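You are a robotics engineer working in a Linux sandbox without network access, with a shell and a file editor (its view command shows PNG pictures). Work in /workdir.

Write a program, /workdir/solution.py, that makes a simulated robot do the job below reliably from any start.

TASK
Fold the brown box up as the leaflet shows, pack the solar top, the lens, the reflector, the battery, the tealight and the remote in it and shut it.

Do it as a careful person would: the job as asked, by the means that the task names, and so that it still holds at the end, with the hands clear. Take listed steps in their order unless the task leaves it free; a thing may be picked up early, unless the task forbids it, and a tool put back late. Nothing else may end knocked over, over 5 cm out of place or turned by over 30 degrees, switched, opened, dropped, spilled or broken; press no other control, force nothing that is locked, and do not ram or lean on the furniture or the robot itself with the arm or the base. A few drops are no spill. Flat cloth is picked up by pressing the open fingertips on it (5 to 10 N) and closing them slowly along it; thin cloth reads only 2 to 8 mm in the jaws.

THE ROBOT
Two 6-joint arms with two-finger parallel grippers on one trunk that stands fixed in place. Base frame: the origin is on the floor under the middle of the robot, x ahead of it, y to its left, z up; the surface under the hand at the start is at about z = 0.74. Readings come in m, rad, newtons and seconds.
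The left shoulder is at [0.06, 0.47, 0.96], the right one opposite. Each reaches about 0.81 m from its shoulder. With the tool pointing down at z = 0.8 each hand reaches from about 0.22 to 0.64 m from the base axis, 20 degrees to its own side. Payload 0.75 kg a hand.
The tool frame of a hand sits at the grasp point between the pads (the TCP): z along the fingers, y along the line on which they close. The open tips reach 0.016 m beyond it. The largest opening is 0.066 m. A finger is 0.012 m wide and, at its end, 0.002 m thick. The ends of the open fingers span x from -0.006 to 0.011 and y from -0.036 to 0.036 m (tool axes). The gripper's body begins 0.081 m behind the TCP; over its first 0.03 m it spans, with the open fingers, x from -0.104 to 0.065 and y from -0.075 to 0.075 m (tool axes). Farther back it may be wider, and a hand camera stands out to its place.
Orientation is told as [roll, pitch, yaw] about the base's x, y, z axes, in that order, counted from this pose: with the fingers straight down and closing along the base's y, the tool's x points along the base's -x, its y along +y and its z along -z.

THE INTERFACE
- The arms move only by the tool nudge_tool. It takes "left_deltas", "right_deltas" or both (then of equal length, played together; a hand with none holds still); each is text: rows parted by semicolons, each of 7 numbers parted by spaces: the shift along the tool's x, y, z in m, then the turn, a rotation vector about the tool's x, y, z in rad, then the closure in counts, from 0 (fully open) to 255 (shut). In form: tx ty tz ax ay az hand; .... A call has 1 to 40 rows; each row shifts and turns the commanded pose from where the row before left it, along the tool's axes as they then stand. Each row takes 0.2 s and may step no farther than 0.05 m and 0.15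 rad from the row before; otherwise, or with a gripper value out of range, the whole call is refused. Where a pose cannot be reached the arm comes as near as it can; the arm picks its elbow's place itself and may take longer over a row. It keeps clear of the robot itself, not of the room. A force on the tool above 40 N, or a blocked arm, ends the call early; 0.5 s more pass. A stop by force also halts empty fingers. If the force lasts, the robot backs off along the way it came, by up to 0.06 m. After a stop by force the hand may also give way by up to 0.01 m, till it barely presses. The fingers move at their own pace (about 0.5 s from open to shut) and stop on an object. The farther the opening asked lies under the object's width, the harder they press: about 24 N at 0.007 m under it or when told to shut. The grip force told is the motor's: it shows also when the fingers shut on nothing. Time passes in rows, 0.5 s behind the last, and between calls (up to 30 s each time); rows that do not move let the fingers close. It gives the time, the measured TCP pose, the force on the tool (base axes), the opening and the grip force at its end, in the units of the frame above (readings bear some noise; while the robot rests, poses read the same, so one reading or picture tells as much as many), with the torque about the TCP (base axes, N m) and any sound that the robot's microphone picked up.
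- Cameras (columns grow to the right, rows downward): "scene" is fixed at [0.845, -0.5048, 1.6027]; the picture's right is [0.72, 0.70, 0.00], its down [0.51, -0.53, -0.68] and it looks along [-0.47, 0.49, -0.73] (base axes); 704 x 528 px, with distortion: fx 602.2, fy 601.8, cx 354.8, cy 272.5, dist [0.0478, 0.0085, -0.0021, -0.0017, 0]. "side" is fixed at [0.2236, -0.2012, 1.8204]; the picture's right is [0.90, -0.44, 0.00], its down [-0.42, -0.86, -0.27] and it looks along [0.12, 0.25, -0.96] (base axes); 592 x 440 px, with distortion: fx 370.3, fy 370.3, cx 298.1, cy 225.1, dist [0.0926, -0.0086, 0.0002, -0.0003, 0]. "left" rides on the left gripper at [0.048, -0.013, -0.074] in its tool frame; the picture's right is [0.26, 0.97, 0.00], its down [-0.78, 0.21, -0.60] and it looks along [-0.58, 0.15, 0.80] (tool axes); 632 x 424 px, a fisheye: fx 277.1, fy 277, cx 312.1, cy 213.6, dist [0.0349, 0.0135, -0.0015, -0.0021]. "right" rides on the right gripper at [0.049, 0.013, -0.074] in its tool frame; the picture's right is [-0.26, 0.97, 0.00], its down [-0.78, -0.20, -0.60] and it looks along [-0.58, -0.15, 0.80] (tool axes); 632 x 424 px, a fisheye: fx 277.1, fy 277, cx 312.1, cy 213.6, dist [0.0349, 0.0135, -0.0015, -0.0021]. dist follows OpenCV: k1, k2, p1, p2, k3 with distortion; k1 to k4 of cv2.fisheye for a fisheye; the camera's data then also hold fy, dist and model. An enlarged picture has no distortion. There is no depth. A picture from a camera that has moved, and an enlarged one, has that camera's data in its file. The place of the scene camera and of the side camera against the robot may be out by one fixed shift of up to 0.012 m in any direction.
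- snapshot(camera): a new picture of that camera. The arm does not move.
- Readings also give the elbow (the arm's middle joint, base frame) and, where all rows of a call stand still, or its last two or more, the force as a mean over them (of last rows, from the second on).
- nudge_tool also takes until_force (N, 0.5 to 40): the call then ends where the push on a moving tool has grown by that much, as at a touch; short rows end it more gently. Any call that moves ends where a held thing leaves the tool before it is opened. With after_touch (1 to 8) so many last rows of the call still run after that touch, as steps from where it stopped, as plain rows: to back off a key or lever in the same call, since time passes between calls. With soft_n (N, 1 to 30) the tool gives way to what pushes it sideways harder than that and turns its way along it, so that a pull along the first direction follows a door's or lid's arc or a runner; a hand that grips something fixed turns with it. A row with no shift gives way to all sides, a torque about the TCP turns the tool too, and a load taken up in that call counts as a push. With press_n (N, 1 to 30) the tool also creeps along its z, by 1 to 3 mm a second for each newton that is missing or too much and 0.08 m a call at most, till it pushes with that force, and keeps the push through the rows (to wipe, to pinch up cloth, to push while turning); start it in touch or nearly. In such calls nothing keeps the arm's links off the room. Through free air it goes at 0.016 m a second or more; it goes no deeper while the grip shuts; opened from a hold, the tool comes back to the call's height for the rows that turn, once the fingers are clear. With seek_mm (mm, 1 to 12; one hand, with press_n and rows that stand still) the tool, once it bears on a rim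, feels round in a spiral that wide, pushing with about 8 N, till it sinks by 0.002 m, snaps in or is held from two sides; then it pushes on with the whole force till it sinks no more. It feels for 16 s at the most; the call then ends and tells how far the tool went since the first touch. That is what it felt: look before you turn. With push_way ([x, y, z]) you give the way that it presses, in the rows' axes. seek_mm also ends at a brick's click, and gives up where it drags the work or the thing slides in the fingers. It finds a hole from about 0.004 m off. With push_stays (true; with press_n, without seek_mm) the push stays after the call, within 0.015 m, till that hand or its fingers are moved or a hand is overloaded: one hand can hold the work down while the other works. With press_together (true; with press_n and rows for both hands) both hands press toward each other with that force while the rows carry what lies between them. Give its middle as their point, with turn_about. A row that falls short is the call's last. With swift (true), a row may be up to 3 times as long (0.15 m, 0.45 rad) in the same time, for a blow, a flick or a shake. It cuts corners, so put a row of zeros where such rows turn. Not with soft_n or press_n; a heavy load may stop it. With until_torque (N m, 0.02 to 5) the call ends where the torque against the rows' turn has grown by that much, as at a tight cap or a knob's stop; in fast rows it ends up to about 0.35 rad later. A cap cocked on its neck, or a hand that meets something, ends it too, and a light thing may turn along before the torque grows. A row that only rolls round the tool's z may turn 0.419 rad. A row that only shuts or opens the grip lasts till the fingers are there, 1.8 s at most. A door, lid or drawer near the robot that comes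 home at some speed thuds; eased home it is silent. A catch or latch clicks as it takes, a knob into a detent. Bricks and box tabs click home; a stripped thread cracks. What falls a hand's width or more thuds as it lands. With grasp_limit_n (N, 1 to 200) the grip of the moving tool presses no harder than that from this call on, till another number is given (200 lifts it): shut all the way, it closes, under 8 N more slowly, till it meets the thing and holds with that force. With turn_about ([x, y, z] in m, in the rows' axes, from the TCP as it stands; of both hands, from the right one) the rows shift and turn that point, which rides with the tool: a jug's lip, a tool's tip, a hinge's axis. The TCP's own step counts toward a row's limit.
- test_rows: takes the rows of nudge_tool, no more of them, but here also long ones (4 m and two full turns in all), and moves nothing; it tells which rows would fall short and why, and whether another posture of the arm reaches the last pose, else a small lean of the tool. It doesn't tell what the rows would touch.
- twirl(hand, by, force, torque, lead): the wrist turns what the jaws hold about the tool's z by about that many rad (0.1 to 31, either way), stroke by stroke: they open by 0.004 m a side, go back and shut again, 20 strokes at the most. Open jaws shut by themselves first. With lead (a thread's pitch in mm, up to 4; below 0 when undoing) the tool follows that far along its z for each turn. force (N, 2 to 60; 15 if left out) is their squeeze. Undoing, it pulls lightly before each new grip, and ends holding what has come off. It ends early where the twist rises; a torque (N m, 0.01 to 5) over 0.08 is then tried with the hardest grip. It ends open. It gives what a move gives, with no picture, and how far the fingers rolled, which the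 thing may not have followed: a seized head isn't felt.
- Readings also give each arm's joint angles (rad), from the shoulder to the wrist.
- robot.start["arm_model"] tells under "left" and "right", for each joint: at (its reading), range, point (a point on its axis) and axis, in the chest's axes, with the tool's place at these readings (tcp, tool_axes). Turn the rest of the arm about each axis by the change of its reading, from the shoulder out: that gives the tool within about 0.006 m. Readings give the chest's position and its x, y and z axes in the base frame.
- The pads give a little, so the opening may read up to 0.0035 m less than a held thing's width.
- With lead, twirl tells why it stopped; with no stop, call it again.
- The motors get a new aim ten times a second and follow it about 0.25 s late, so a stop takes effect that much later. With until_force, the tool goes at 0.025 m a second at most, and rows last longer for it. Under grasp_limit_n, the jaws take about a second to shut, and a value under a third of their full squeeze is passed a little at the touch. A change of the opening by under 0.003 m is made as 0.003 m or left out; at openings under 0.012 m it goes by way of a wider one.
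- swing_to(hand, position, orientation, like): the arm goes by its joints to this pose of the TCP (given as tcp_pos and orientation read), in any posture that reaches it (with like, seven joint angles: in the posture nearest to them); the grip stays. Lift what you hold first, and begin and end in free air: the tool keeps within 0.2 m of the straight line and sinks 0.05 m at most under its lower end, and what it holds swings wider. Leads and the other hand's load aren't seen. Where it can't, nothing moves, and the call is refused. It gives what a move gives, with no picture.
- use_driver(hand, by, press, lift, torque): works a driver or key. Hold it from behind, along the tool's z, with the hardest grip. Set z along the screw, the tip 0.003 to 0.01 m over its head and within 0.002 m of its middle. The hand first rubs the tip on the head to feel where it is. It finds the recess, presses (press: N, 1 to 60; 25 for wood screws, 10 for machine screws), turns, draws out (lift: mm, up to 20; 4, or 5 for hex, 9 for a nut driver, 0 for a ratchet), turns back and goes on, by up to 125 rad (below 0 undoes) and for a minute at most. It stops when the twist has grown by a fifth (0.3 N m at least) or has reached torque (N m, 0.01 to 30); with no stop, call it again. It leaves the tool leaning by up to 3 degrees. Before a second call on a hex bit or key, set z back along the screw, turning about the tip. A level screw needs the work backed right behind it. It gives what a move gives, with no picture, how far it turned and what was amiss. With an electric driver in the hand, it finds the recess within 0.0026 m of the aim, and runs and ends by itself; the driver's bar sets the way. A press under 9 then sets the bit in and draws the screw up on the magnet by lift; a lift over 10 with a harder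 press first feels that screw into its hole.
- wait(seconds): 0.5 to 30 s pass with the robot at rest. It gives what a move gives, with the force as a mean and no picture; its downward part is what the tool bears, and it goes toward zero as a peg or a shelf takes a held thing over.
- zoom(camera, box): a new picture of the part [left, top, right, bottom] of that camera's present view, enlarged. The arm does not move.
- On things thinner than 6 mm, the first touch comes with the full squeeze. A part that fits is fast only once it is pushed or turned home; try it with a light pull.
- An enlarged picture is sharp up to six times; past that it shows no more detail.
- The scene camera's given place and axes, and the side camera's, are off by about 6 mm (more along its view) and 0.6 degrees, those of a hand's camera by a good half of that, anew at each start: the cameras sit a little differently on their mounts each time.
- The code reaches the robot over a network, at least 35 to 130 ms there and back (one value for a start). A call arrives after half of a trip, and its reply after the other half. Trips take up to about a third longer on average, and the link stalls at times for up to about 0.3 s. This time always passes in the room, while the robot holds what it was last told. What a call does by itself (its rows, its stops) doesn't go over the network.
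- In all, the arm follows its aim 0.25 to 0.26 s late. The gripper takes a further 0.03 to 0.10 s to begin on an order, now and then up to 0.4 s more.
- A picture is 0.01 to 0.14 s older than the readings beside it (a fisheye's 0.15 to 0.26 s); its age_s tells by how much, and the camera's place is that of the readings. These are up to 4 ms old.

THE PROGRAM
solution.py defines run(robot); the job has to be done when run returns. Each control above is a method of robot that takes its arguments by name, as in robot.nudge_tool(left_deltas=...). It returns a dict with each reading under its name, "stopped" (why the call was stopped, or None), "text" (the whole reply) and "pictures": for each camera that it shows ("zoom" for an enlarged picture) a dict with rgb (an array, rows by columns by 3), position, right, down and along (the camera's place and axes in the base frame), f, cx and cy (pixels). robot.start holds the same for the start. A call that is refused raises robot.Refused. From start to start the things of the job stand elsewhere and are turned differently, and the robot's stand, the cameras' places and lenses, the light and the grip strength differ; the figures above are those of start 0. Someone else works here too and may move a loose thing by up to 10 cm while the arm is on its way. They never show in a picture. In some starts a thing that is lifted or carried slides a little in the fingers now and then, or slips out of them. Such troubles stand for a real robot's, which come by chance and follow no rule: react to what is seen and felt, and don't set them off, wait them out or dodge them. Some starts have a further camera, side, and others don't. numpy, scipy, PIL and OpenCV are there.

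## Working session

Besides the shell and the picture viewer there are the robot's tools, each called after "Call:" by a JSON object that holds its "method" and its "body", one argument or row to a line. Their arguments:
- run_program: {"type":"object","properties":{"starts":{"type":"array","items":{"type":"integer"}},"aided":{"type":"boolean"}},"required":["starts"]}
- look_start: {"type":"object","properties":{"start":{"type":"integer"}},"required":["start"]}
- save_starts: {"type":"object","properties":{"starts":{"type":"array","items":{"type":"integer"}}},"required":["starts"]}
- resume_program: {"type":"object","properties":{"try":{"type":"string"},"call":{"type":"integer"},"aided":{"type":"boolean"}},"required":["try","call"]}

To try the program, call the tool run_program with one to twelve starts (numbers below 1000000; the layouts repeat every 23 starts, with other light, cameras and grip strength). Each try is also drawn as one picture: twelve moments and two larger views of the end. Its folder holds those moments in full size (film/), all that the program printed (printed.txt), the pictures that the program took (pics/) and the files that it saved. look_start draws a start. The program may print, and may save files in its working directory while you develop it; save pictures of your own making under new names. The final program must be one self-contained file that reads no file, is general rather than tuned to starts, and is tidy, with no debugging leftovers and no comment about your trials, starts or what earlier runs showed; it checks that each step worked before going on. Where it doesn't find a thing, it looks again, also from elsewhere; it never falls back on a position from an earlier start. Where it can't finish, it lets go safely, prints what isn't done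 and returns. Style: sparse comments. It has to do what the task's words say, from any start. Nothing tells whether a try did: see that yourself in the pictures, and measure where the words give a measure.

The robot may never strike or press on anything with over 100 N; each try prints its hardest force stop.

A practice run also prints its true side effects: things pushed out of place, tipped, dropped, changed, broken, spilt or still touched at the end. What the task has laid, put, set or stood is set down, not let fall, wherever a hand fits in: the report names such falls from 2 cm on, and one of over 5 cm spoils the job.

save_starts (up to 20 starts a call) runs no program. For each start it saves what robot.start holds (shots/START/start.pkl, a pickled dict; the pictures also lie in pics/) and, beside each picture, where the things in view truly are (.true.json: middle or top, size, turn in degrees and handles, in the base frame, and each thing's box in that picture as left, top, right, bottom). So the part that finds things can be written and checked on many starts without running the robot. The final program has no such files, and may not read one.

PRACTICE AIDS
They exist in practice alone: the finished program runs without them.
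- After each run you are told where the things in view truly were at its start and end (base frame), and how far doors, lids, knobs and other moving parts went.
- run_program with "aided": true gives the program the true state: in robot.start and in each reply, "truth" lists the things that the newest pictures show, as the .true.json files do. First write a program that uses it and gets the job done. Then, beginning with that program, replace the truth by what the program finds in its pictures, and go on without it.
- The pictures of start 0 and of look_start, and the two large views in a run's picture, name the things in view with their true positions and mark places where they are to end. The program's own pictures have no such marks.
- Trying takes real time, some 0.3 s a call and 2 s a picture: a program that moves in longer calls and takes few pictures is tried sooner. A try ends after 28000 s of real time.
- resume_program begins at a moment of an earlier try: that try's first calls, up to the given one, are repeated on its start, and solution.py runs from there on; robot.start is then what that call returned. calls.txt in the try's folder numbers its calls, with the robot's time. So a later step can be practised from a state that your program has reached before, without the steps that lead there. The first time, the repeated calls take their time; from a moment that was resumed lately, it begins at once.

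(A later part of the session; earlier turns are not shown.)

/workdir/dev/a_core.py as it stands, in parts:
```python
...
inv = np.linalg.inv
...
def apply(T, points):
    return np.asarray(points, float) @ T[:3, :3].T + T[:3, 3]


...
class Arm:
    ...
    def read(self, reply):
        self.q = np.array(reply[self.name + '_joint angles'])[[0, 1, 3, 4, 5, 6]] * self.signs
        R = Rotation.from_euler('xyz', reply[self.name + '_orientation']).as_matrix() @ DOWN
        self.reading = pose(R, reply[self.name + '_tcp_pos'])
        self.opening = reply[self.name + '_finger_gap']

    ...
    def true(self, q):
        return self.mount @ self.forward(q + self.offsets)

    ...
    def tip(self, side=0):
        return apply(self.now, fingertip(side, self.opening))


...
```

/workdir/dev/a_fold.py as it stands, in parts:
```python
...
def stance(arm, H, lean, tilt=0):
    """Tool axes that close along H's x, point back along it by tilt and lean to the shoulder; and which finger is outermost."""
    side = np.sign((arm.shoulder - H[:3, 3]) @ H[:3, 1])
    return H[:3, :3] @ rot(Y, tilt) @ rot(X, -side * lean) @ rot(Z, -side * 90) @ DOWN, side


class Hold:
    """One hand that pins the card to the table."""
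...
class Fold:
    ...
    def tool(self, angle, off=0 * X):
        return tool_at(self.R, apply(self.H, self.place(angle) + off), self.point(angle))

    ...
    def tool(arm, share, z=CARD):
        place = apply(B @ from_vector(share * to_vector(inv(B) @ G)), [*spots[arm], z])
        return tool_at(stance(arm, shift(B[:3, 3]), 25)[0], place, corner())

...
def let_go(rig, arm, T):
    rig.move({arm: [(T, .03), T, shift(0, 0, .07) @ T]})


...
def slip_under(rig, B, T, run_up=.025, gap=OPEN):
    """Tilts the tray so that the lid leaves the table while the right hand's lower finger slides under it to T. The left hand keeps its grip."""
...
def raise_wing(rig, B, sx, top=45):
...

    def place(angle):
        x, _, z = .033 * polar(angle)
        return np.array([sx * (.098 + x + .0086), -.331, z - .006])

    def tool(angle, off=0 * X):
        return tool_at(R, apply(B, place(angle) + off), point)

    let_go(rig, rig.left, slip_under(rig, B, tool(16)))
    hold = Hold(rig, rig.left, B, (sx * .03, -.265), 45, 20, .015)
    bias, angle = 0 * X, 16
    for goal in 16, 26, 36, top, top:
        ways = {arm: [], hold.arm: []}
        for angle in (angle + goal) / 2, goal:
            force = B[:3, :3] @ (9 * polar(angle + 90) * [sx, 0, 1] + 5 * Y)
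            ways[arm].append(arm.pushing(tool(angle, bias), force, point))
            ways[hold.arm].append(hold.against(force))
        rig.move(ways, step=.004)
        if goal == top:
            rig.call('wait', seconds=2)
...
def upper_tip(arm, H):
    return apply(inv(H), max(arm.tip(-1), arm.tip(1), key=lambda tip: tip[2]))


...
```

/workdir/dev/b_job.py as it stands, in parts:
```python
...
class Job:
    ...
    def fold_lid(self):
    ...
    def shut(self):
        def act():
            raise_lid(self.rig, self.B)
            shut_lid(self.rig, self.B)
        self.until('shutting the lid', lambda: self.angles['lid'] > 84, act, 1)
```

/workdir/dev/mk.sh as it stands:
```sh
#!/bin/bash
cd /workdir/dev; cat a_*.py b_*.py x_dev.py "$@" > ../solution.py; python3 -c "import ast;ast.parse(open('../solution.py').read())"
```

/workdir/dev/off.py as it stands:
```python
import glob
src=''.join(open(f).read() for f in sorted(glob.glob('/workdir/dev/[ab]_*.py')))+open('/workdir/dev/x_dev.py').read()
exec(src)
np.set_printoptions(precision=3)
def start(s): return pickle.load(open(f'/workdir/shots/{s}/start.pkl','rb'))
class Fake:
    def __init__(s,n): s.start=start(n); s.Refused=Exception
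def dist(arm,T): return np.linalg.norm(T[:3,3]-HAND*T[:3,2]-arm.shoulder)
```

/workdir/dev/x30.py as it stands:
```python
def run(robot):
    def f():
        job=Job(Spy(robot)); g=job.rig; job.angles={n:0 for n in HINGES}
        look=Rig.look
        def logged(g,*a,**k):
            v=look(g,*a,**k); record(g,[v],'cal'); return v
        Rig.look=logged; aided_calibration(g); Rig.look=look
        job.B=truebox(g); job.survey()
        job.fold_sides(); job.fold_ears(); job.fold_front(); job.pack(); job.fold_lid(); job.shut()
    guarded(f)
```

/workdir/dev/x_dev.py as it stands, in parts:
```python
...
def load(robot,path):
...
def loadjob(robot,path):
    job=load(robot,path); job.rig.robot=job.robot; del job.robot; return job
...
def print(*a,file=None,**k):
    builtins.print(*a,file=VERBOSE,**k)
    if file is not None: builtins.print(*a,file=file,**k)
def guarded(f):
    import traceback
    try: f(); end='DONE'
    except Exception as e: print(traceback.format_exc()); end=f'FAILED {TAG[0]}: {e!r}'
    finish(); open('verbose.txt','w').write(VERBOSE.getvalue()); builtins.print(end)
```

```bash
cd /workdir && cat runs/050_start0/out.txt; grep -n "creasing the far wing" runs/050_start0/verbose.txt; awk '/## creasing the far wing 0/,0' runs/050_start0/verbose.txt | head -60; ls runs/050_start0 runs/050_start0/film; cat dev/dry.py
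```

```text
  -> [0.43, -0.061] -27
placing the blank   -> [0.42, -0.08] -10
placing the blank 1  -> [0.409, -0.084] -5
placing the blank 2  -> [0.407, -0.085] -3
placing the blank 3  -> [0.4, -0.087] -2
creasing the near side JUMP brown box 117 [0.375, -0.091, 0.805] [0.397, -0.093, 0.745] 0.121
  -> near side=9 [0.398, -0.094] -4
creasing the far side JUMP brown box 142 [0.417, -0.095, 0.801] [0.399, -0.094, 0.756] 0.116
  -> near side=13 far side=13 [0.4, -0.093] -4
folding the far side up   -> far side=89 far front ear=-21 far back ear=-21 [0.399, -0.094] -4
folding the near side up   -> near side=85 near front ear=-38 near back ear=-38 [0.401, -0.095] -3
folding the front ears in   -> near side=83 near front ear=91 far side=78 far front ear=88 [0.401, -0.096] -3
folding the back ears in   -> near back ear=91 far side=81 far back ear=88 [0.401, -0.096] -3
creasing the front wall JUMP brown box 320 [0.401, -0.096, 0.742] [0.403, -0.071, 0.811] 0.127
JUMP brown box 322 [0.403, -0.07, 0.812] [0.401, -0.094, 0.76] 0.126
  -> near side=90 front wall=7 back wall=-3 [0.401, -0.096] -3
folding the front wall   -> far side=90 far front ear=90 front wall=90 wall top=77 inner wall=102 back wall=0 [0.403, -0.098] -3
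seating the tabs   -> wall top=90 inner wall=89 [0.405, -0.098] -3
moving the box   -> [0.392, 0.022] 0
solar top lens reflector battery tealight remote   -> [0.392, 0.022] 0
moving the box   -> [0.393, 0.172] -1
creasing the far wing   -> [0.391, 0.178] 0
creasing the far wing 1  -> [0.391, 0.185] 1
creasing the far wing 2  -> [0.386, 0.191] 1
171:## creasing the far wing 0 call 540
172:creasing the far wing  tilted fwall=89.5 walltop=89.0 innerwall=91.6 [0.39, 0.179] 178.0 tilt 11
180:## creasing the far wing 1 call 571
181:creasing the far wing 1 tilted fwall=89.5 walltop=88.3 innerwall=92.2 Flidwing=1.9 [0.392, 0.183] 180.0 tilt 11
189:## creasing the far wing 2 call 603
190:creasing the far wing 2 tilted fwall=89.5 walltop=87.6 innerwall=92.9 Flidwing=3.0 [0.388, 0.189] -180.0 tilt 11
210:<run_path>.Trouble: creasing the far wing
## creasing the far wing 0 call 540
creasing the far wing  tilted fwall=89.5 walltop=89.0 innerwall=91.6 [0.39, 0.179] 178.0 tilt 11
 lowered fwall=90.0 walltop=88.9 innerwall=91.6 [0.393, 0.176] 179.0
 w 16 e [1.7 3.2 6.3] Flidwing=16.1 [0.391, 0.179] 180.0
 w 26 e [2.6 1.1 1.4] Flidwing=16.5 [0.391, 0.179] 180.0
 w 36 e [-17.   20.6   3.8] Flidwing=1.9 [0.391, 0.178] 180.0
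 w 45 e [-8.2  8.4 -0.3] Flidwing=1.9 [0.392, 0.177] 180.0
 w 45 e [-0.3  2.7  3. ] Flidwing=1.9 [0.392, 0.177] 180.0
  -> [0.391, 0.178] 0
## creasing the far wing 1 call 571
creasing the far wing 1 tilted fwall=89.5 walltop=88.3 innerwall=92.2 Flidwing=1.9 [0.392, 0.183] 180.0 tilt 11
 lowered fwall=90.1 walltop=88.2 innerwall=92.4 Flidwing=1.9 [0.394, 0.182] -179.0
 w 16 e [2.3 1.6 5.3] Flidwing=16.5 [0.391, 0.185] -179.0
 w 26 e [3.5 0.9 0.1] Flidwing=16.4 [0.391, 0.185] -179.0
 w 36 e [-17.6  22.1   4. ] Flidwing=3.0 [0.391, 0.184] -179.0
 w 45 e [-9.4  8.7 -0.5] Flidwing=3.0 [0.392, 0.183] -179.0
 w 45 e [-0.7  2.8  2.8] Flidwing=3.0 [0.392, 0.183] -179.0
  -> [0.391, 0.185] 1
## creasing the far wing 2 call 603
creasing the far wing 2 tilted fwall=89.5 walltop=87.6 innerwall=92.9 Flidwing=3.0 [0.388, 0.189] -180.0 tilt 11
 lowered fwall=90.0 walltop=87.6 innerwall=92.9 Flidwing=3.0 [0.39, 0.186] -179.0
 w 16 e [2.4 4.4 5. ] Flidwing=13.0 [0.386, 0.191] -178.0
 w 26 e [1.4 0.8 0.9] Flidwing=14.3 [0.387, 0.19] -178.0
 w 36 e [-17.6  22.5   2.9] Flidwing=3.2 [0.387, 0.19] -178.0
 w 45 e [-6.1  8.6  1.5] Flidwing=3.2 [0.387, 0.189] -178.0
 w 45 e [-0.5  0.3  2. ] Flidwing=3.2 [0.387, 0.189] -178.0
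  -> [0.386, 0.191] 1
Traceback (most recent call last):
  File "solution.py", line 1122, in guarded
    try: f(); end='DONE'
         ~^^
  File "solution.py", line 1133, in f
    job.fold_sides(); job.fold_ears(); job.fold_front(); job.pack(); job.fold_lid(); job.shut()
                                                                     ~~~~~~~~~~~~^^
  File "solution.py", line 971, in fold_lid
    self.until(f'creasing the {wing}', lambda: angles[wing] > 12, lambda: raise_wing(rig, self.B, sx))
    ~~~~~~~~~~^^^^^^^^^^^^^^^^^^^^^^^^^^^^^^^^^^^^^^^^^^^^^^^^^^^^^^^^^^^^^^^^^^^^^^^^^^^^^^^^^^^^^^^^
  File "solution.py", line 924, in until
    raise Trouble(what)
<run_path>.Trouble: creasing the far wing

runs/050_start0:
c125.pkl
c150.pkl
c189.pkl
c230.pkl
c270.pkl
c311.pkl
c329.pkl
c371.pkl
c382.pkl
c394.pkl
c412.pkl
c435.pkl
c458.pkl
c480.pkl
c504.pkl
c529.pkl
c540.pkl
c55.pkl
c571.pkl
c603.pkl
c68.pkl
c80.pkl
c89.pkl
c98.pkl
calls.txt
film
film.png
log.pkl
out.txt
pics
printed.txt
solution.py
verbose.txt

runs/050_start0/film:
00_0s.png
01_44s.png
02_94s.png
03_145s.png
04_221s.png
05_311s.png
06_402s.png
07_559s.png
08_768s.png
09_947s.png
10_1110s.png
11_1288s.png
"""dry.py START [dx dy dyaw] : whole job with ideal arms; reports small margins"""
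import sys,io,contextlib,json
exec(open("/workdir/dev/off.py").read())
from scipy.spatial import cKDTree
def boxpts(lo,hi,h=.012):
    ax=[np.linspace(a,b,max(2,int((b-a)/h)+1)) for a,b in zip(lo,hi)]
    P=np.stack(np.meshgrid(*ax),-1).reshape(-1,3)
    return P[np.any(np.isclose(P,lo)|np.isclose(P,hi),1)]
def hand(arm,gap):
    s=-1 if arm.name=='left' else 1
    body=[boxpts((-.02,-.076,-.1),(.02,.076,-.072)),boxpts((-.034,-.04,-.19),(.034,.04,-.095)),boxpts((.039,s*.013-.014,-.097),(.065,s*.013+.014,-.074)),boxpts((-.104,-.026,-.14),(-.03,.026,-.085))]
    f=[]
    for t in np.linspace(.12,1.3,10):
        u=min(t,1); z=.016-.065*t
        for sg in (1,-1):
            for x in np.linspace(.001-.028*u,.011+.018*u,4):
                for y in (gap/2+.008*u,gap/2+.002+.025*u): f.append((x,sg*y,z))
    return np.vstack(body),np.array(f)
ROWS=[]; real={}; MODE=['']
op=Arm.pushing
def pushing(s,T,F,point=fingertip()):
    A=op(s,T,F,point); real[s.name,tuple(np.round(A[:3,3],5))]=T; return A
Arm.pushing=pushing
def check(g,travel):
    pts={}; row={}
    for a in g.arms:
        T=real.get((a.name,tuple(np.round(a.goal[:3,3],5))),a.goal); q=a.solve(T,a.aim); a.q=a.aim if q is None else q; a.opening=a.gap
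        b,f=hand(a,a.gap); b=apply(T,b); f=apply(T,f); P=np.vstack([b,f]); pts[a]=P
        n=a.name[0]
        row[n+'.reach']=.603-dist(a,a.goal),.02; row[n+'.joint']=min((a.aim-JOINT_LOW).min(),(JOINT_HIGH-a.aim).min()),.12; row[n+'.q4']=a.aim[4],.2
        row[n+'.bodyz']=b[:,2].min()-.74,.015; low=P[P[:,2]<.85]
        if travel and a in travel: row[n+'.travelz']=P[:,2].min()-.74,.068
        if len(low): row[n+'.xmin']=low[:,0].min(),.2
        P=P[P[:,1]<.16]
        if len(P): row[n+'.leaflet']=(.60+.6*(P[:,2]-.74)-P[:,0]).min(),.03
    row['travelhands' if travel else 'hands']=cKDTree(pts[g.left]).query(pts[g.right])[0].min(),.025
    ROWS.append(row)
def play(g,plan,**k):
    travel=sys._getframe(1).f_code.co_name=='travel'; n=max(map(len,plan.values()))
    for i in range(n):
        for a,rows in plan.items(): a.aim,a.gap=rows[i]
        if travel or i==n-1: check(g,travel and list(plan))
    g.robot.n+=1+n//40; return True
Rig.play=play
Rig.call=lambda g,c,**k: {'stopped':None}
Rig.look=lambda *a,**k: None
Rig.settle=lambda *a,**k: None
def swing(g,arm,T): arm.q=arm.aim=arm.reach(T)
Rig.swing=swing
def report():
    keys=sorted({k for r in ROWS for k in r}); bad=[]
    for k in keys:
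        v=min(r[k] for r in ROWS if k in r)
        if v[0]<v[1]: bad.append(f'{k}={v[0]:.3f}')
    if bad: builtins.print(' ',TAG[0],*bad)
    ROWS.clear()
def tag(job,what,a): report(); TAG[0]=what
def note(*a): pass
def glance(*a): pass
S=int(sys.argv[1]); TR={}
for f in glob.glob(f'/workdir/shots/{S}/pics/*.true.json'):
    for t in json.load(open(f))['things']: TR[t['name']]=t
OFF=pose(rot(Z,float(sys.argv[4])),[float(sys.argv[2]),float(sys.argv[3]),0]) if len(sys.argv)>2 else np.eye(4)
def truebox(g): return JOB.B
def trueitem(g,n): t=TR.get(n,{'centre':[.4,.3],'yaw':0}); return pose(rot(Z,t['yaw']),[*t['centre'][:2],.74])
def aided_survey(job,views):
    w=TAG[0]; A=job.angles
    m=re.match(r'(creasing|folding) the (.*?)( up| in)?$',w)
    if m:
        for n in A:
            if n==m[2] or (m[2].endswith('ears') and n.endswith(m[2][:-1])): A[n]=13 if m[1]=='creasing' else 95
    if 'tabs' in w: job.rig.clicks=2; A['wall top']=90
    if 'shut' in w: A['lid']=90
oc,od=carry,drag
def carry(g,B,G): oc(g,B,G); JOB.B=G@OFF
def drag(g,B,G): od(g,B,G); JOB.B=G@OFF
Job.at=lambda s,G,d,a: np.allclose(s.B,G@OFF)
JOB=Job(Spy(Fake(S))); g=JOB.rig; JOB.angles={n:0 for n in HINGES}; g.robot.truth={n:{'centre':[0,0,0],'tilt':0} for n in ITEMS}
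t=TR['brown box']; JOB.B=pose(rot(Z,t['yaw']+180),[*t['centre'][:2],.74])
for a,s in zip(g.arms,(1,-1)): g.swing(a,pose(DOWN,[.3,s*.4,1.0]))
try: JOB.survey(); JOB.fold_sides(); JOB.fold_ears(); JOB.fold_front(); JOB.pack(); JOB.fold_lid(); JOB.shut()
finally: report(); builtins.print(g.robot.n,'calls')
```

```bash
cd /workdir && python3 - <<'E'
import re
p='dev/a_fold.py'; s=open(p).read()
s=s.replace("""        return np.array([sx * (.098 + x + .0086), -.331, z - .006])""","""        return np.array([sx * (.098 + x + .0086), -.323, max(z - .009, .003)])""")
s=s.replace("""    let_go(rig, rig.left, slip_under(rig, B, tool(16)))
    hold = Hold(rig, rig.left, B, (sx * .03, -.265), 45, 20, .015)
    bias, angle = 0 * X, 16
    for goal in 16, 26, 36, top, top:""","""    let_go(rig, rig.left, slip_under(rig, B, tool(22), .035))
    hold = Hold(rig, rig.left, B, (sx * .03, -.265), 45, 20, .02)
    bias, angle = 0 * X, 22
    for goal in 22, 34, top, top:""")
open(p,'w').write(s)
E
cat > dev/x31.py <<'E'
def run(robot):
    def f():
        job=loadjob(robot,'050_start0/c540')
        job.fold_lid(); job.shut()
    guarded(f)
E
dev/mk.sh x31.py
```

```text
(no output)
```

Call:
{"method": "resume_program", "body": {
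  "try": "050_start0",
  "call": 540,
  "aided": true
}}

```text
start 0: the program ran to its end; ended at 1566 s after 229 calls; force stops 0; side effects: none; picture: runs/051_start0/film.png
truly, at the start (base frame, m): brown box middle [0.43, -0.061, 0.741], turned 153.0 degrees; solar top middle [0.338, 0.207, 0.75], turned 3.0 degrees; brown box inside top [0.429, -0.063, 0.743], turned 153.0 degrees; lens middle [0.348, 0.302, 0.751], turned -2.0 degrees; reflector middle [0.427, 0.265, 0.752], turned -17.0 degrees; battery middle [0.442, 0.379, 0.748], turned 27.0 degrees; tealight middle [0.549, 0.189, 0.753], turned -6.0 degrees; remote middle [0.527, 0.342, 0.748], turned 18.0 degrees; brown box right side middle [0.317, -0.003, 0.741], turned to 0.0 degrees (shut 90.0, open 0.0); brown box right back ear middle [0.256, -0.12, 0.741], turned to 0.0 degrees (shut 90.0, open 0.0); brown box right front ear middle [0.378, 0.115, 0.741], turned to -0.0 degrees (shut 90.0, open 0.0); brown box back wall middle [0.369, -0.179, 0.741], turned to -0.0 degrees (shut 90.0, open 0.0); brown box front wall middle [0.491, 0.056, 0.741], turned to -0.0 degrees (shut 90.0, open 0.0); brown box wall top middle [0.504, 0.082, 0.741], turned to -0.0 degrees (shut 90.0, open 0.0); brown box right lid wing middle [0.205, -0.24, 0.741], turned to 0.0 degrees (shut 90.0, open 0.0); brown box inner wall middle [0.517, 0.107, 0.741], turned to 0.0 degrees (shut 90.0, open 0.0)
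truly, at the end (base frame, m): brown box middle [0.402, 0.2, 0.741], turned 177.0 degrees; solar top middle [0.439, 0.135, 0.753], turned -19.0 degrees; brown box inside top [0.402, 0.199, 0.743], turned 177.0 degrees; lens middle [0.358, 0.143, 0.754], turned -18.0 degrees; reflector middle [0.443, 0.194, 0.755], turned -33.0 degrees; battery middle [0.36, 0.21, 0.751], turned -94.0 degrees; tealight middle [0.365, 0.262, 0.756], turned -33.0 degrees; remote middle [0.445, 0.258, 0.751], turned -93.0 degrees; brown box right front ear middle [0.336, 0.308, 0.767], turned to 89.6 degrees (shut 90.0, open 0.0); brown box right side middle [0.301, 0.206, 0.767], turned to 90.2 degrees (shut 90.0, open 0.0); brown box right lid wing middle [0.309, 0.203, 0.773], turned to 100.7 degrees (shut 90.0, open 0.0); brown box wall top middle [0.408, 0.304, 0.793], turned to 85.9 degrees (shut 90.0, open 0.0); brown box lid flap middle [0.408, 0.296, 0.773], turned to 88.0 degrees (shut 90.0, open 0.0); brown box front wall middle [0.408, 0.307, 0.767], turned to 89.5 degrees (shut 90.0, open 0.0); brown box inner wall middle [0.408, 0.3, 0.768], turned to 93.3 degrees (shut 90.0, open 0.0); brown box lid middle [0.402, 0.194, 0.793], turned to 91.7 degrees (shut 90.0, open 0.0)
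truly, parts that move: brown box right side turns from 90 (shut) to 0 (open) degrees: 0 at the start, 0 to 157.9 on the way, 90.2 at the end; brown box right back ear turns from 90 (shut) to 0 (open) degrees: 0 at the start, -68.9 to 158.5 on the way, 90 at the end; brown box right front ear turns from 90 (shut) to 0 (open) degrees: -0 at the start, -68.9 to 158.8 on the way, 89.6 at the end; brown box back wall turns from 90 (shut) to 0 (open) degrees: -0 at the start, -3.2 to 90.5 on the way, 87.9 at the end; brown box front wall turns from 90 (shut) to 0 (open) degrees: -0 at the start, -0.1 to 90.9 on the way, 89.5 at the end; brown box wall top turns from 90 (shut) to 0 (open) degrees: -0 at the start, -0 to 98.3 on the way, 85.9 at the end; brown box right lid wing turns from 90 (shut) to 0 (open) degrees: 0 at the start, 0 to 172 on the way, 100.7 at the end; brown box inner wall turns from 90 (shut) to 0 (open) degrees: 0 at the start, 0 to 110.2 on the way, 93.3 at the end
DONE
```

```bash
cd /workdir; d=$(ls -d runs/* | tail -1); cat $d/verbose.txt | cut -c1-170
```

```text
## creasing the far wing 0 call 540
creasing the far wing  tilted walltop=88.9 innerwall=91.6 fwall=89.5 [0.391, 0.178] 179.0 tilt 11
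 lowered walltop=88.8 innerwall=91.8 fwall=90.0 [0.393, 0.175] 179.0
 w 22 e [-0.8  1.2  1.6] Flidwing=26.4 [0.39, 0.178] 180.0
 w 34 e [ 0.5 -1.3 -2.4] Flidwing=30.6 [0.392, 0.177] 179.0
 w 45 e [ 0.4 -3.3 -2.6] Flidwing=41.8 [0.393, 0.176] 179.0
 w 45 e [ 0.1 -2.9 -1.2] Flidwing=44.2 [0.393, 0.176] 179.0
  -> far wing=23 [0.392, 0.179] -1
## folding the far wing in 0 call 571
folding the far wing in  a 24.6 e 0.1 2.4 b -0.1 -1.5 Flidwing=32.2 Fside=90.1 [0.392, 0.179] 179.0
 a 34.6 e -0.4 1.5 b -0.1 -2.3 Flidwing=39.2 Fside=90.1 [0.392, 0.179] 179.0
 a 44.6 e 1.4 0.9 b -1.3 -2.8 Flidwing=46.6 Fside=90.1 [0.392, 0.179] 179.0
 a 54.6 e 0.6 -0.6 b -2.2 -2.2 Flidwing=54.2 Fside=90.1 [0.392, 0.179] 179.0
 a 64.6 e 1.0 -3.5 b -3.2 0.3 Flidwing=60.6 Fside=90.1 [0.392, 0.179] 179.0
 a 74.6 e 1.7 -2.1 b -4.1 2.1 Flidwing=72.7 Fside=90.0 [0.392, 0.179] 179.0
 a 84.6 e -2.3 1.2 b -2.3 2.1 Flidwing=84.5 Fside=90.0 [0.392, 0.179] 179.0
 a 94.6 e -1.7 2.5 b -0.8 1.0 Flidwing=96.3 Fside=90.0 [0.392, 0.179] 179.0
 a 104.6 e -1.8 2.6 b 0.5 -0.4 Flidwing=105.9 Fside=90.0 [0.392, 0.179] 179.0
 a 114.6 e -1.2 1.3 b 1.1 -1.3 Flidwing=113.7 Fside=90.0 [0.392, 0.179] 179.0
 a 124.6 e -0.4 0.9 b 1.1 -2.0 Flidwing=122.7 Fside=90.0 [0.392, 0.179] 179.0
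 a 134.6 e 0.4 2.0 b 0.5 -3.4 Flidwing=133.7 Fside=90.0 [0.392, 0.179] 179.0
 a 144.6 e -0.5 1.4 b 0.2 -4.3 Flidwing=142.2 Fside=90.0 [0.392, 0.179] 179.0
 a 154.6 e 0.7 0.9 b -0.9 -4.8 Flidwing=150.5 Fside=90.0 [0.392, 0.179] 179.0
 a 164.6 e 0.1 0.1 b -1.8 -4.6 Flidwing=160.8 Fside=90.0 [0.392, 0.179] 179.0
 a 174 e 0.9 1.3 b -3.1 -5.1 Flidwing=172.0 Fside=90.0 [0.392, 0.179] 179.0
 a 174 e 0.3 0.3 b -3.3 -5.2 Flidwing=171.9 Fside=90.0 [0.392, 0.179] 179.0
 a 174 e 1.1 -0.1 b -4.0 -5.2 Flidwing=170.9 Fside=90.0 [0.391, 0.179] 179.0
  -> far wing=101 [0.391, 0.179] -1
## creasing the near wing 0 call 612
creasing the near wing  tilted walltop=88.0 innerwall=92.5 fwall=89.5 [0.391, 0.183] 179.0 tilt 11
 lowered walltop=88.1 innerwall=92.5 fwall=90.0 lid=2.3 [0.392, 0.181] 179.0
 w 22 e [5.2 2.2 3.8] Nlidwing=35.0 Flidwing=101.2 [0.397, 0.186] 179.0
 w 34 e [ 1.4  1.3 -0.5] Nlidwing=36.7 Flidwing=101.2 [0.397, 0.186] 179.0
 w 45 e [ 0.2  1.1 -0.4] Nlidwing=44.4 Flidwing=101.2 [0.397, 0.186] 179.0
 w 45 e [0.6 0.9 1.7] Nlidwing=45.6 Flidwing=101.2 [0.397, 0.186] 179.0
  -> near wing=24 [0.397, 0.186] -1
## folding the near wing in 0 call 643
folding the near wing in  a 25.7 e 1.6 0.5 b -1.0 -0.3 Nside=90.3 Nlidwing=29.6 Flidwing=101.2 [0.397, 0.186] 179.0
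 a 35.7 e -0.5 2.5 b -0.7 -1.6 Nside=90.3 Nlidwing=42.1 Flidwing=101.2 [0.397, 0.186] 179.0
 a 45.7 e -0.0 -0.1 b -1.0 -1.4 Nside=90.3 Nlidwing=47.9 Flidwing=101.2 [0.397, 0.186] 179.0
 a 55.70000000000001 e -1.2 -2.1 b -0.5 0.0 Nside=90.3 Nlidwing=55.5 Flidwing=101.2 [0.397, 0.186] 179.0
 a 65.70000000000002 e -0.8 0.5 b 0.1 -0.2 Nside=90.3 Nlidwing=68.1 Flidwing=101.2 [0.396, 0.186] 179.0
 a 75.70000000000002 e -0.6 1.3 b 0.4 -1.0 Nside=90.3 Nlidwing=77.3 Flidwing=101.2 [0.396, 0.186] 179.0
 a 85.70000000000002 e -0.5 0.6 b 0.5 -1.4 Nside=90.3 Nlidwing=84.7 Flidwing=101.2 [0.396, 0.186] 179.0
 a 95.70000000000003 e -0.4 -0.2 b 0.5 -1.4 Nside=90.3 Nlidwing=93.2 Flidwing=101.2 [0.396, 0.186] 179.0
 a 105.70000000000003 e 0.4 1.9 b 0.0 -2.6 Nside=90.3 Nlidwing=106.3 Flidwing=101.2 [0.396, 0.186] 179.0
 a 115.70000000000003 e 0.1 1.1 b -0.5 -3.2 Nside=90.3 Nlidwing=114.3 Flidwing=101.2 [0.396, 0.186] 179.0
 a 125.70000000000003 e -0.2 1.3 b -0.9 -3.9 Nside=90.3 Nlidwing=124.1 Flidwing=101.2 [0.397, 0.186] 179.0
 a 135.70000000000005 e 0.7 0.1 b -1.9 -3.7 Nside=90.3 Nlidwing=132.5 Flidwing=101.2 [0.397, 0.186] 179.0
 a 145.70000000000005 e 0.8 0.3 b -3.0 -3.5 Nside=90.3 Nlidwing=142.7 Flidwing=101.2 [0.397, 0.186] 179.0
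 a 155.70000000000005 e 1.1 -0.2 b -4.2 -2.8 Nside=90.3 Nlidwing=151.0 Flidwing=101.2 [0.397, 0.186] 179.0
 a 165.70000000000005 e -0.6 1.1 b -4.3 -2.6 Nside=90.3 Nlidwing=162.8 Flidwing=101.2 [0.397, 0.186] 179.0
 a 174 e -0.5 1.1 b -4.3 -2.7 Nside=90.3 Nlidwing=172.0 Flidwing=101.2 [0.397, 0.186] 179.0
 a 174 e -1.4 0.6 b -3.5 -3.0 Nside=90.3 Nlidwing=170.8 Flidwing=101.2 [0.397, 0.186] 179.0
 a 174 e -1.3 -0.6 b -2.7 -2.7 Nside=90.3 Nlidwing=169.2 Flidwing=101.2 [0.397, 0.186] 179.0
  -> near wing=101 [0.397, 0.186] -1
## folding the flap in 0 call 684
folding the flap in  tilted walltop=87.5 innerwall=93.0 fwall=89.5 lid=-4.5 [0.396, 0.189] 178.0 tilt 10
 lowered walltop=87.6 innerwall=93.0 fwall=90.0 lid=1.1 [0.399, 0.188] 179.0
 a 14 e -1.2 3.4 b 0.7 -2.0 Nside=90.2 lidflap=15.9 Nlidwing=100.8 Flidwing=101.2 [0.399, 0.191] 179.0
 a 24 e -0.4 4.2 b 0.6 -4.6 Nside=90.2 lidflap=26.6 Nlidwing=100.8 Flidwing=101.2 [0.399, 0.191] 179.0
 a 34 e 1.4 -0.2 b -1.0 -4.5 Nside=90.2 lidflap=29.2 Nlidwing=100.8 Flidwing=101.2 [0.399, 0.191] 179.0
 a 44 e 0.2 -2.0 b -1.9 -3.1 Nside=90.2 lidflap=38.3 Nlidwing=100.8 Flidwing=101.2 [0.399, 0.191] 179.0
 a 54 e 0.5 0.7 b -2.7 -3.1 Nside=90.2 lidflap=50.0 Nlidwing=100.8 Flidwing=101.2 [0.399, 0.19] 179.0
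 a 64 e 0.6 0.4 b -3.6 -2.8 Nside=90.2 lidflap=56.5 Nlidwing=100.8 Flidwing=101.2 [0.399, 0.19] 179.0
 a 74 e 0.2 -0.0 b -4.2 -2.1 Nside=90.2 lidflap=64.7 Nlidwing=100.8 Flidwing=101.2 [0.399, 0.19] 179.0
 a 84 e 0.3 0.4 b -4.7 -1.7 Nside=90.2 lidflap=75.6 Nlidwing=100.8 Flidwing=101.2 [0.399, 0.19] 179.0
 a 94 e -0.7 2.5 b -4.4 -2.3 Nside=90.2 lidflap=87.9 Nlidwing=100.8 Flidwing=101.2 [0.399, 0.19] 179.0
 a 106 e -1.6 0.5 b -3.9 -1.6 Nside=90.2 lidflap=96.0 Nlidwing=100.8 Flidwing=101.2 [0.399, 0.19] 179.0
 a 106 e -1.7 -0.6 b -2.9 -1.3 Nside=90.2 lidflap=94.2 Nlidwing=100.8 Flidwing=101.2 [0.399, 0.19] 179.0
 a 106 e -1.2 -0.4 b -2.1 -1.0 Nside=90.2 lidflap=95.0 Nlidwing=100.8 Flidwing=101.2 [0.399, 0.19] 179.0
  -> flap=53 [0.399, 0.191] -1
## shutting the lid 0 call 724
shutting the lid  tilted walltop=87.1 innerwall=93.4 fwall=89.5 lidflap=53.2 [0.396, 0.196] 178.0 tilt 12
 lowered walltop=87.1 innerwall=93.4 fwall=90.0 lidflap=53.6 Nlidwing=100.8 lid=5.9 [0.398, 0.194] 179.0
 lid 60.0 walltop=87.1 innerwall=93.4 fwall=90.5 lidflap=53.0 Nlidwing=100.8 lid=14.9 [0.398, 0.193] 179.0
 lid 115.0 walltop=87.1 innerwall=93.4 fwall=90.5 lidflap=52.9 Nlidwing=100.8 lid=22.5 [0.398, 0.193] 179.0
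 a 85 e [1.2 4.3] walltop=86.1 innerwall=93.1 fwall=89.5 lidflap=52.9 Nlidwing=100.8 lid=13.0 [0.398, 0.193] 179.0
 a 100 e [-2.9  5. ] walltop=86.1 innerwall=93.1 fwall=89.5 lidflap=52.9 Nlidwing=100.8 lid=14.9 [0.398, 0.192] 179.0
 a 110 e [-1.6  1.6] walltop=86.1 innerwall=93.1 fwall=89.5 Nlidwing=100.8 lid=20.5 bwall=90.5 [0.398, 0.191] 179.0
 a 125 e [-4.2  0.8] walltop=85.9 innerwall=93.3 fwall=89.5 lid=36.7 bwall=90.5 [0.397, 0.192] 178.0
 a 135 e [-0.2 -3.1] walltop=85.9 innerwall=93.3 fwall=89.5 lid=45.5 bwall=90.5 [0.397, 0.192] 178.0
 a 145 e [ 1.7 -2.5] walltop=85.9 innerwall=93.3 fwall=89.5 lid=54.5 bwall=90.5 [0.397, 0.192] 178.0
 a 153 e [ 1.8 -3.8] walltop=85.9 innerwall=93.3 fwall=89.5 lidflap=52.9 bwall=90.5 [0.397, 0.194] 178.0
 a 153 e [ 1.7 -5. ] walltop=85.9 innerwall=93.3 fwall=89.5 lidflap=52.9 bwall=90.5 [0.397, 0.194] 178.0
 caught [-63.8  -1.7   0.7] walltop=85.9 innerwall=93.3 fwall=89.5 lidflap=52.9 lid=69.0 bwall=90.5 [0.397, 0.194] 178.0
 t 19 55 [-43.   -4.4] [ 7.3 -5.7] gap 45 48 walltop=85.9 innerwall=93.3 fwall=89.5 lidflap=128.5 lid=74.5 bwall=85.5 [0.406, 0.184] 178.0
 t 19 72 [-35.4   0. ] [ 1.3 -3.1] gap 42 43 walltop=85.9 innerwall=93.3 lidflap=125.5 Nlidwing=100.7 lid=71.2 bwall=85.6 [0.401, 0.191] -180.0
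 t 18 87 [-19.3  -0.7] [-6.4 -1.4] gap 38 38 walltop=85.9 innerwall=93.3 fwall=89.5 lidflap=126.0 lid=71.4 bwall=87.5 [0.398, 0.198] 178.0
 t 17 98 [-13.4   3. ] [-7.8 -3.6] gap 35 36 walltop=85.9 innerwall=93.3 fwall=89.5 lidflap=128.4 lid=70.2 bwall=89.1 [0.399, 0.199] 177.0
 t 16 104 [-5.3  1.6] [-3.6 -2.2] gap 33 33 walltop=85.9 innerwall=93.3 fwall=89.5 lidflap=127.0 lid=72.3 bwall=89.3 [0.4, 0.201] 177.0
 t 16 104 [-3.4  1.2] [-1.5 -2.5] gap 33 32 walltop=85.9 innerwall=93.3 fwall=89.5 lidflap=126.1 lid=72.0 bwall=90.0 [0.401, 0.201] 177.0
 t 13 103 [-0.7 -0.2] [-1.1 -2.2] gap 34 32 walltop=85.9 innerwall=93.3 fwall=89.5 lidflap=122.9 lid=75.3 bwall=90.5 [0.402, 0.201] 177.0
 t 10 101 [ 0.3 -0.7] [-0.1 -3.4] gap 34 32 walltop=85.9 innerwall=93.3 fwall=89.5 lidflap=121.0 lid=78.7 bwall=90.5 [0.402, 0.201] 177.0
 out walltop=85.9 innerwall=93.3 fwall=89.4 lidflap=92.9 bwall=88.3 [0.402, 0.2] 177.0
 pressed walltop=85.9 innerwall=93.3 fwall=89.5 lidflap=89.1 bwall=89.0 [0.402, 0.2] 177.0
 off walltop=85.9 innerwall=93.3 fwall=89.5 lidflap=88.8 lid=91.2 bwall=89.0 [0.402, 0.2] 177.0
 eased walltop=85.9 innerwall=93.3 fwall=89.5 lidflap=88.0 lid=91.7 bwall=87.9 [0.402, 0.2] 177.0
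 free walltop=85.9 fwall=89.5 Nlidwing=100.7 lid=91.7 bwall=87.9 [0.402, 0.2] 177.0
  -> back wall=88 lid=92 flap=88 [0.402, 0.2] -3
```

```bash
cd /workdir && python3 - <<'E'
p='dev/a_fold.py'; s=open(p).read()
s=s.replace("""    return apply(inv(H), max(arm.tip(-1), arm.tip(1), key=lambda tip: tip[2]))""","""    return apply(inv(H), arm.tip(-stance(arm, H, 0)[1]))""")
open(p,'w').write(s)
E
cat dev/off.py; python3 - <<'E'
import json,glob
for s in range(23):
    TR={}
    for f in glob.glob(f'/workdir/shots/{s}/pics/*.true.json'):
        for t in json.load(open(f))['things']: TR[t['name']]=t
    b=TR['brown box']
    print(s,b['centre'][:2],round((b['yaw']+360)%360-180),[ (n[:3],*[round(v*100) for v in TR[n]['centre'][:2]]) for n in ('solar top','lens','reflector','battery','tealight','remote') if n in TR], len(glob.glob(f'/workdir/shots/{s}/pics/*.png')))
E
for s in 3 9 14 20; do echo S$s; python3 dev/dry.py $s 2>&1 | tail -22 | grep -v "side\|ears\|wing\|flap\|lid"; done
```

```text
import glob
src=''.join(open(f).read() for f in sorted(glob.glob('/workdir/dev/[ab]_*.py')))+open('/workdir/dev/x_dev.py').read()
exec(src)
np.set_printoptions(precision=3)
def start(s): return pickle.load(open(f'/workdir/shots/{s}/start.pkl','rb'))
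class Fake:
    def __init__(s,n): s.start=start(n); s.Refused=Exception
def dist(arm,T): return np.linalg.norm(T[:3,3]-HAND*T[:3,2]-arm.shoulder)
0 [0.43, -0.061] -27 [('sol', 34, 21), ('len', 35, 30), ('ref', 43, 26), ('bat', 44, 38), ('tea', 55, 19), ('rem', 53, 34)] 4
1 [0.404, -0.033] -18 [('sol', 32, 23), ('len', 32, 32), ('ref', 45, 25), ('bat', 46, 33), ('tea', 58, 25), ('rem', 56, 30)] 4
2 [0.413, -0.043] -26 [('sol', 32, 24), ('len', 39, 33), ('ref', 48, 22), ('bat', 48, 32), ('tea', 58, 23), ('rem', 61, 32)] 4
3 [0.403, -0.064] 3 [('sol', 31, 23), ('len', 35, 31), ('ref', 47, 26), ('bat', 44, 35), ('tea', 54, 24), ('rem', 56, 40)] 4
4 [0.381, -0.029] -7 [('sol', 35, 23), ('len', 33, 33), ('ref', 47, 24), ('bat', 45, 35), ('tea', 57, 20), ('rem', 60, 30)] 4
5 [0.388, -0.116] -13 [('sol', 32, 21), ('len', 36, 33), ('ref', 43, 24), ('bat', 45, 31), ('tea', 53, 27), ('rem', 48, 38)] 4
6 [0.434, -0.053] 26 [('sol', 35, 22), ('len', 35, 35), ('ref', 47, 22), ('bat', 45, 40), ('tea', 54, 27), ('rem', 55, 34)] 4
7 [0.462, -0.051] 1 [('sol', 33, 24), ('len', 31, 32), ('ref', 42, 22), ('bat', 46, 36), ('tea', 53, 23), ('rem', 63, 24)] 4
8 [0.41, -0.03] -15 [('sol', 28, 27), ('len', 26, 37), ('ref', 41, 28), ('bat', 39, 37), ('tea', 56, 23), ('rem', 50, 35)] 4
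9 [0.409, -0.054] -19 [('sol', 32, 25), ('len', 34, 39), ('ref', 54, 20), ('bat', 46, 39), ('tea', 48, 30), ('rem', 59, 37)] 4
10 [0.476, -0.044] 7 [('sol', 33, 22), ('len', 38, 34), ('ref', 48, 25), ('bat', 47, 34), ('tea', 59, 25), ('rem', 55, 33)] 4
11 [0.449, -0.04] 20 [('sol', 37, 24), ('len', 37, 32), ('ref', 46, 26), ('bat', 44, 36), ('tea', 56, 19), ('rem', 56, 34)] 4
12 [0.426, -0.06] 10 [('sol', 37, 21), ('len', 29, 24), ('ref', 48, 22), ('bat', 45, 30), ('tea', 55, 24), ('rem', 64, 22)] 4
13 [0.434, -0.043] 24 [('sol', 34, 21), ('len', 31, 30), ('ref', 45, 24), ('bat', 44, 35), ('tea', 54, 20), ('rem', 51, 38)] 4
14 [0.416, -0.064] -6 [('sol', 36, 22), ('len', 34, 32), ('ref', 45, 21), ('bat', 44, 34), ('tea', 52, 22), ('rem', 64, 23)] 4
15 [0.478, 0.006] -15 [('sol', 34, 22), ('len', 34, 30), ('ref', 42, 28), ('bat', 44, 34), ('tea', 52, 27), ('rem', 54, 35)] 4
16 [0.466, -0.024] -8 [('sol', 29, 24), ('len', 26, 33), ('ref', 42, 32), ('bat', 41, 40), ('tea', 53, 29), ('rem', 52, 37)] 4
17 [0.39, -0.06] 26 [('sol', 32, 25), ('len', 29, 40), ('ref', 48, 20), ('bat', 40, 38), ('tea', 47, 36), ('rem', 56, 35)] 4
18 [0.394, -0.047] 16 [('sol', 32, 23), ('len', 35, 34), ('ref', 44, 27), ('bat', 46, 36), ('tea', 57, 21), ('rem', 51, 29)] 4
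19 [0.385, -0.004] -30 [('sol', 27, 25), ('len', 28, 36), ('ref', 35, 29), ('bat', 40, 39), ('tea', 51, 23), ('rem', 48, 36)] 4
20 [0.433, -0.095] -13 [('sol', 34, 22), ('len', 36, 31), ('ref', 48, 20), ('bat', 44, 29), ('tea', 56, 23), ('rem', 47, 38)] 4
21 [0.412, -0.072] 13 [('sol', 31, 22), ('len', 34, 36), ('ref', 41, 25), ('bat', 44, 38), ('tea', 56, 27), ('rem', 53, 39)] 4
22 [0.4, -0.038] -23 [('sol', 33, 22), ('len', 37, 37), ('ref', 47, 24), ('bat', 46, 32), ('tea', 60, 25), ('rem', 55, 36)] 4
S3
  folding the front wall hands=0.025 l.q4=0.199
454 calls
S9
  folding the front wall hands=0.025 l.q4=0.199
453 calls
S14
  folding the front wall hands=0.025 l.q4=0.199
453 calls
S20
  folding the front wall hands=0.025 l.q4=0.200
453 calls
```

```bash
cd /workdir && dev/mk.sh x30.py
```

```text
(no output)
```

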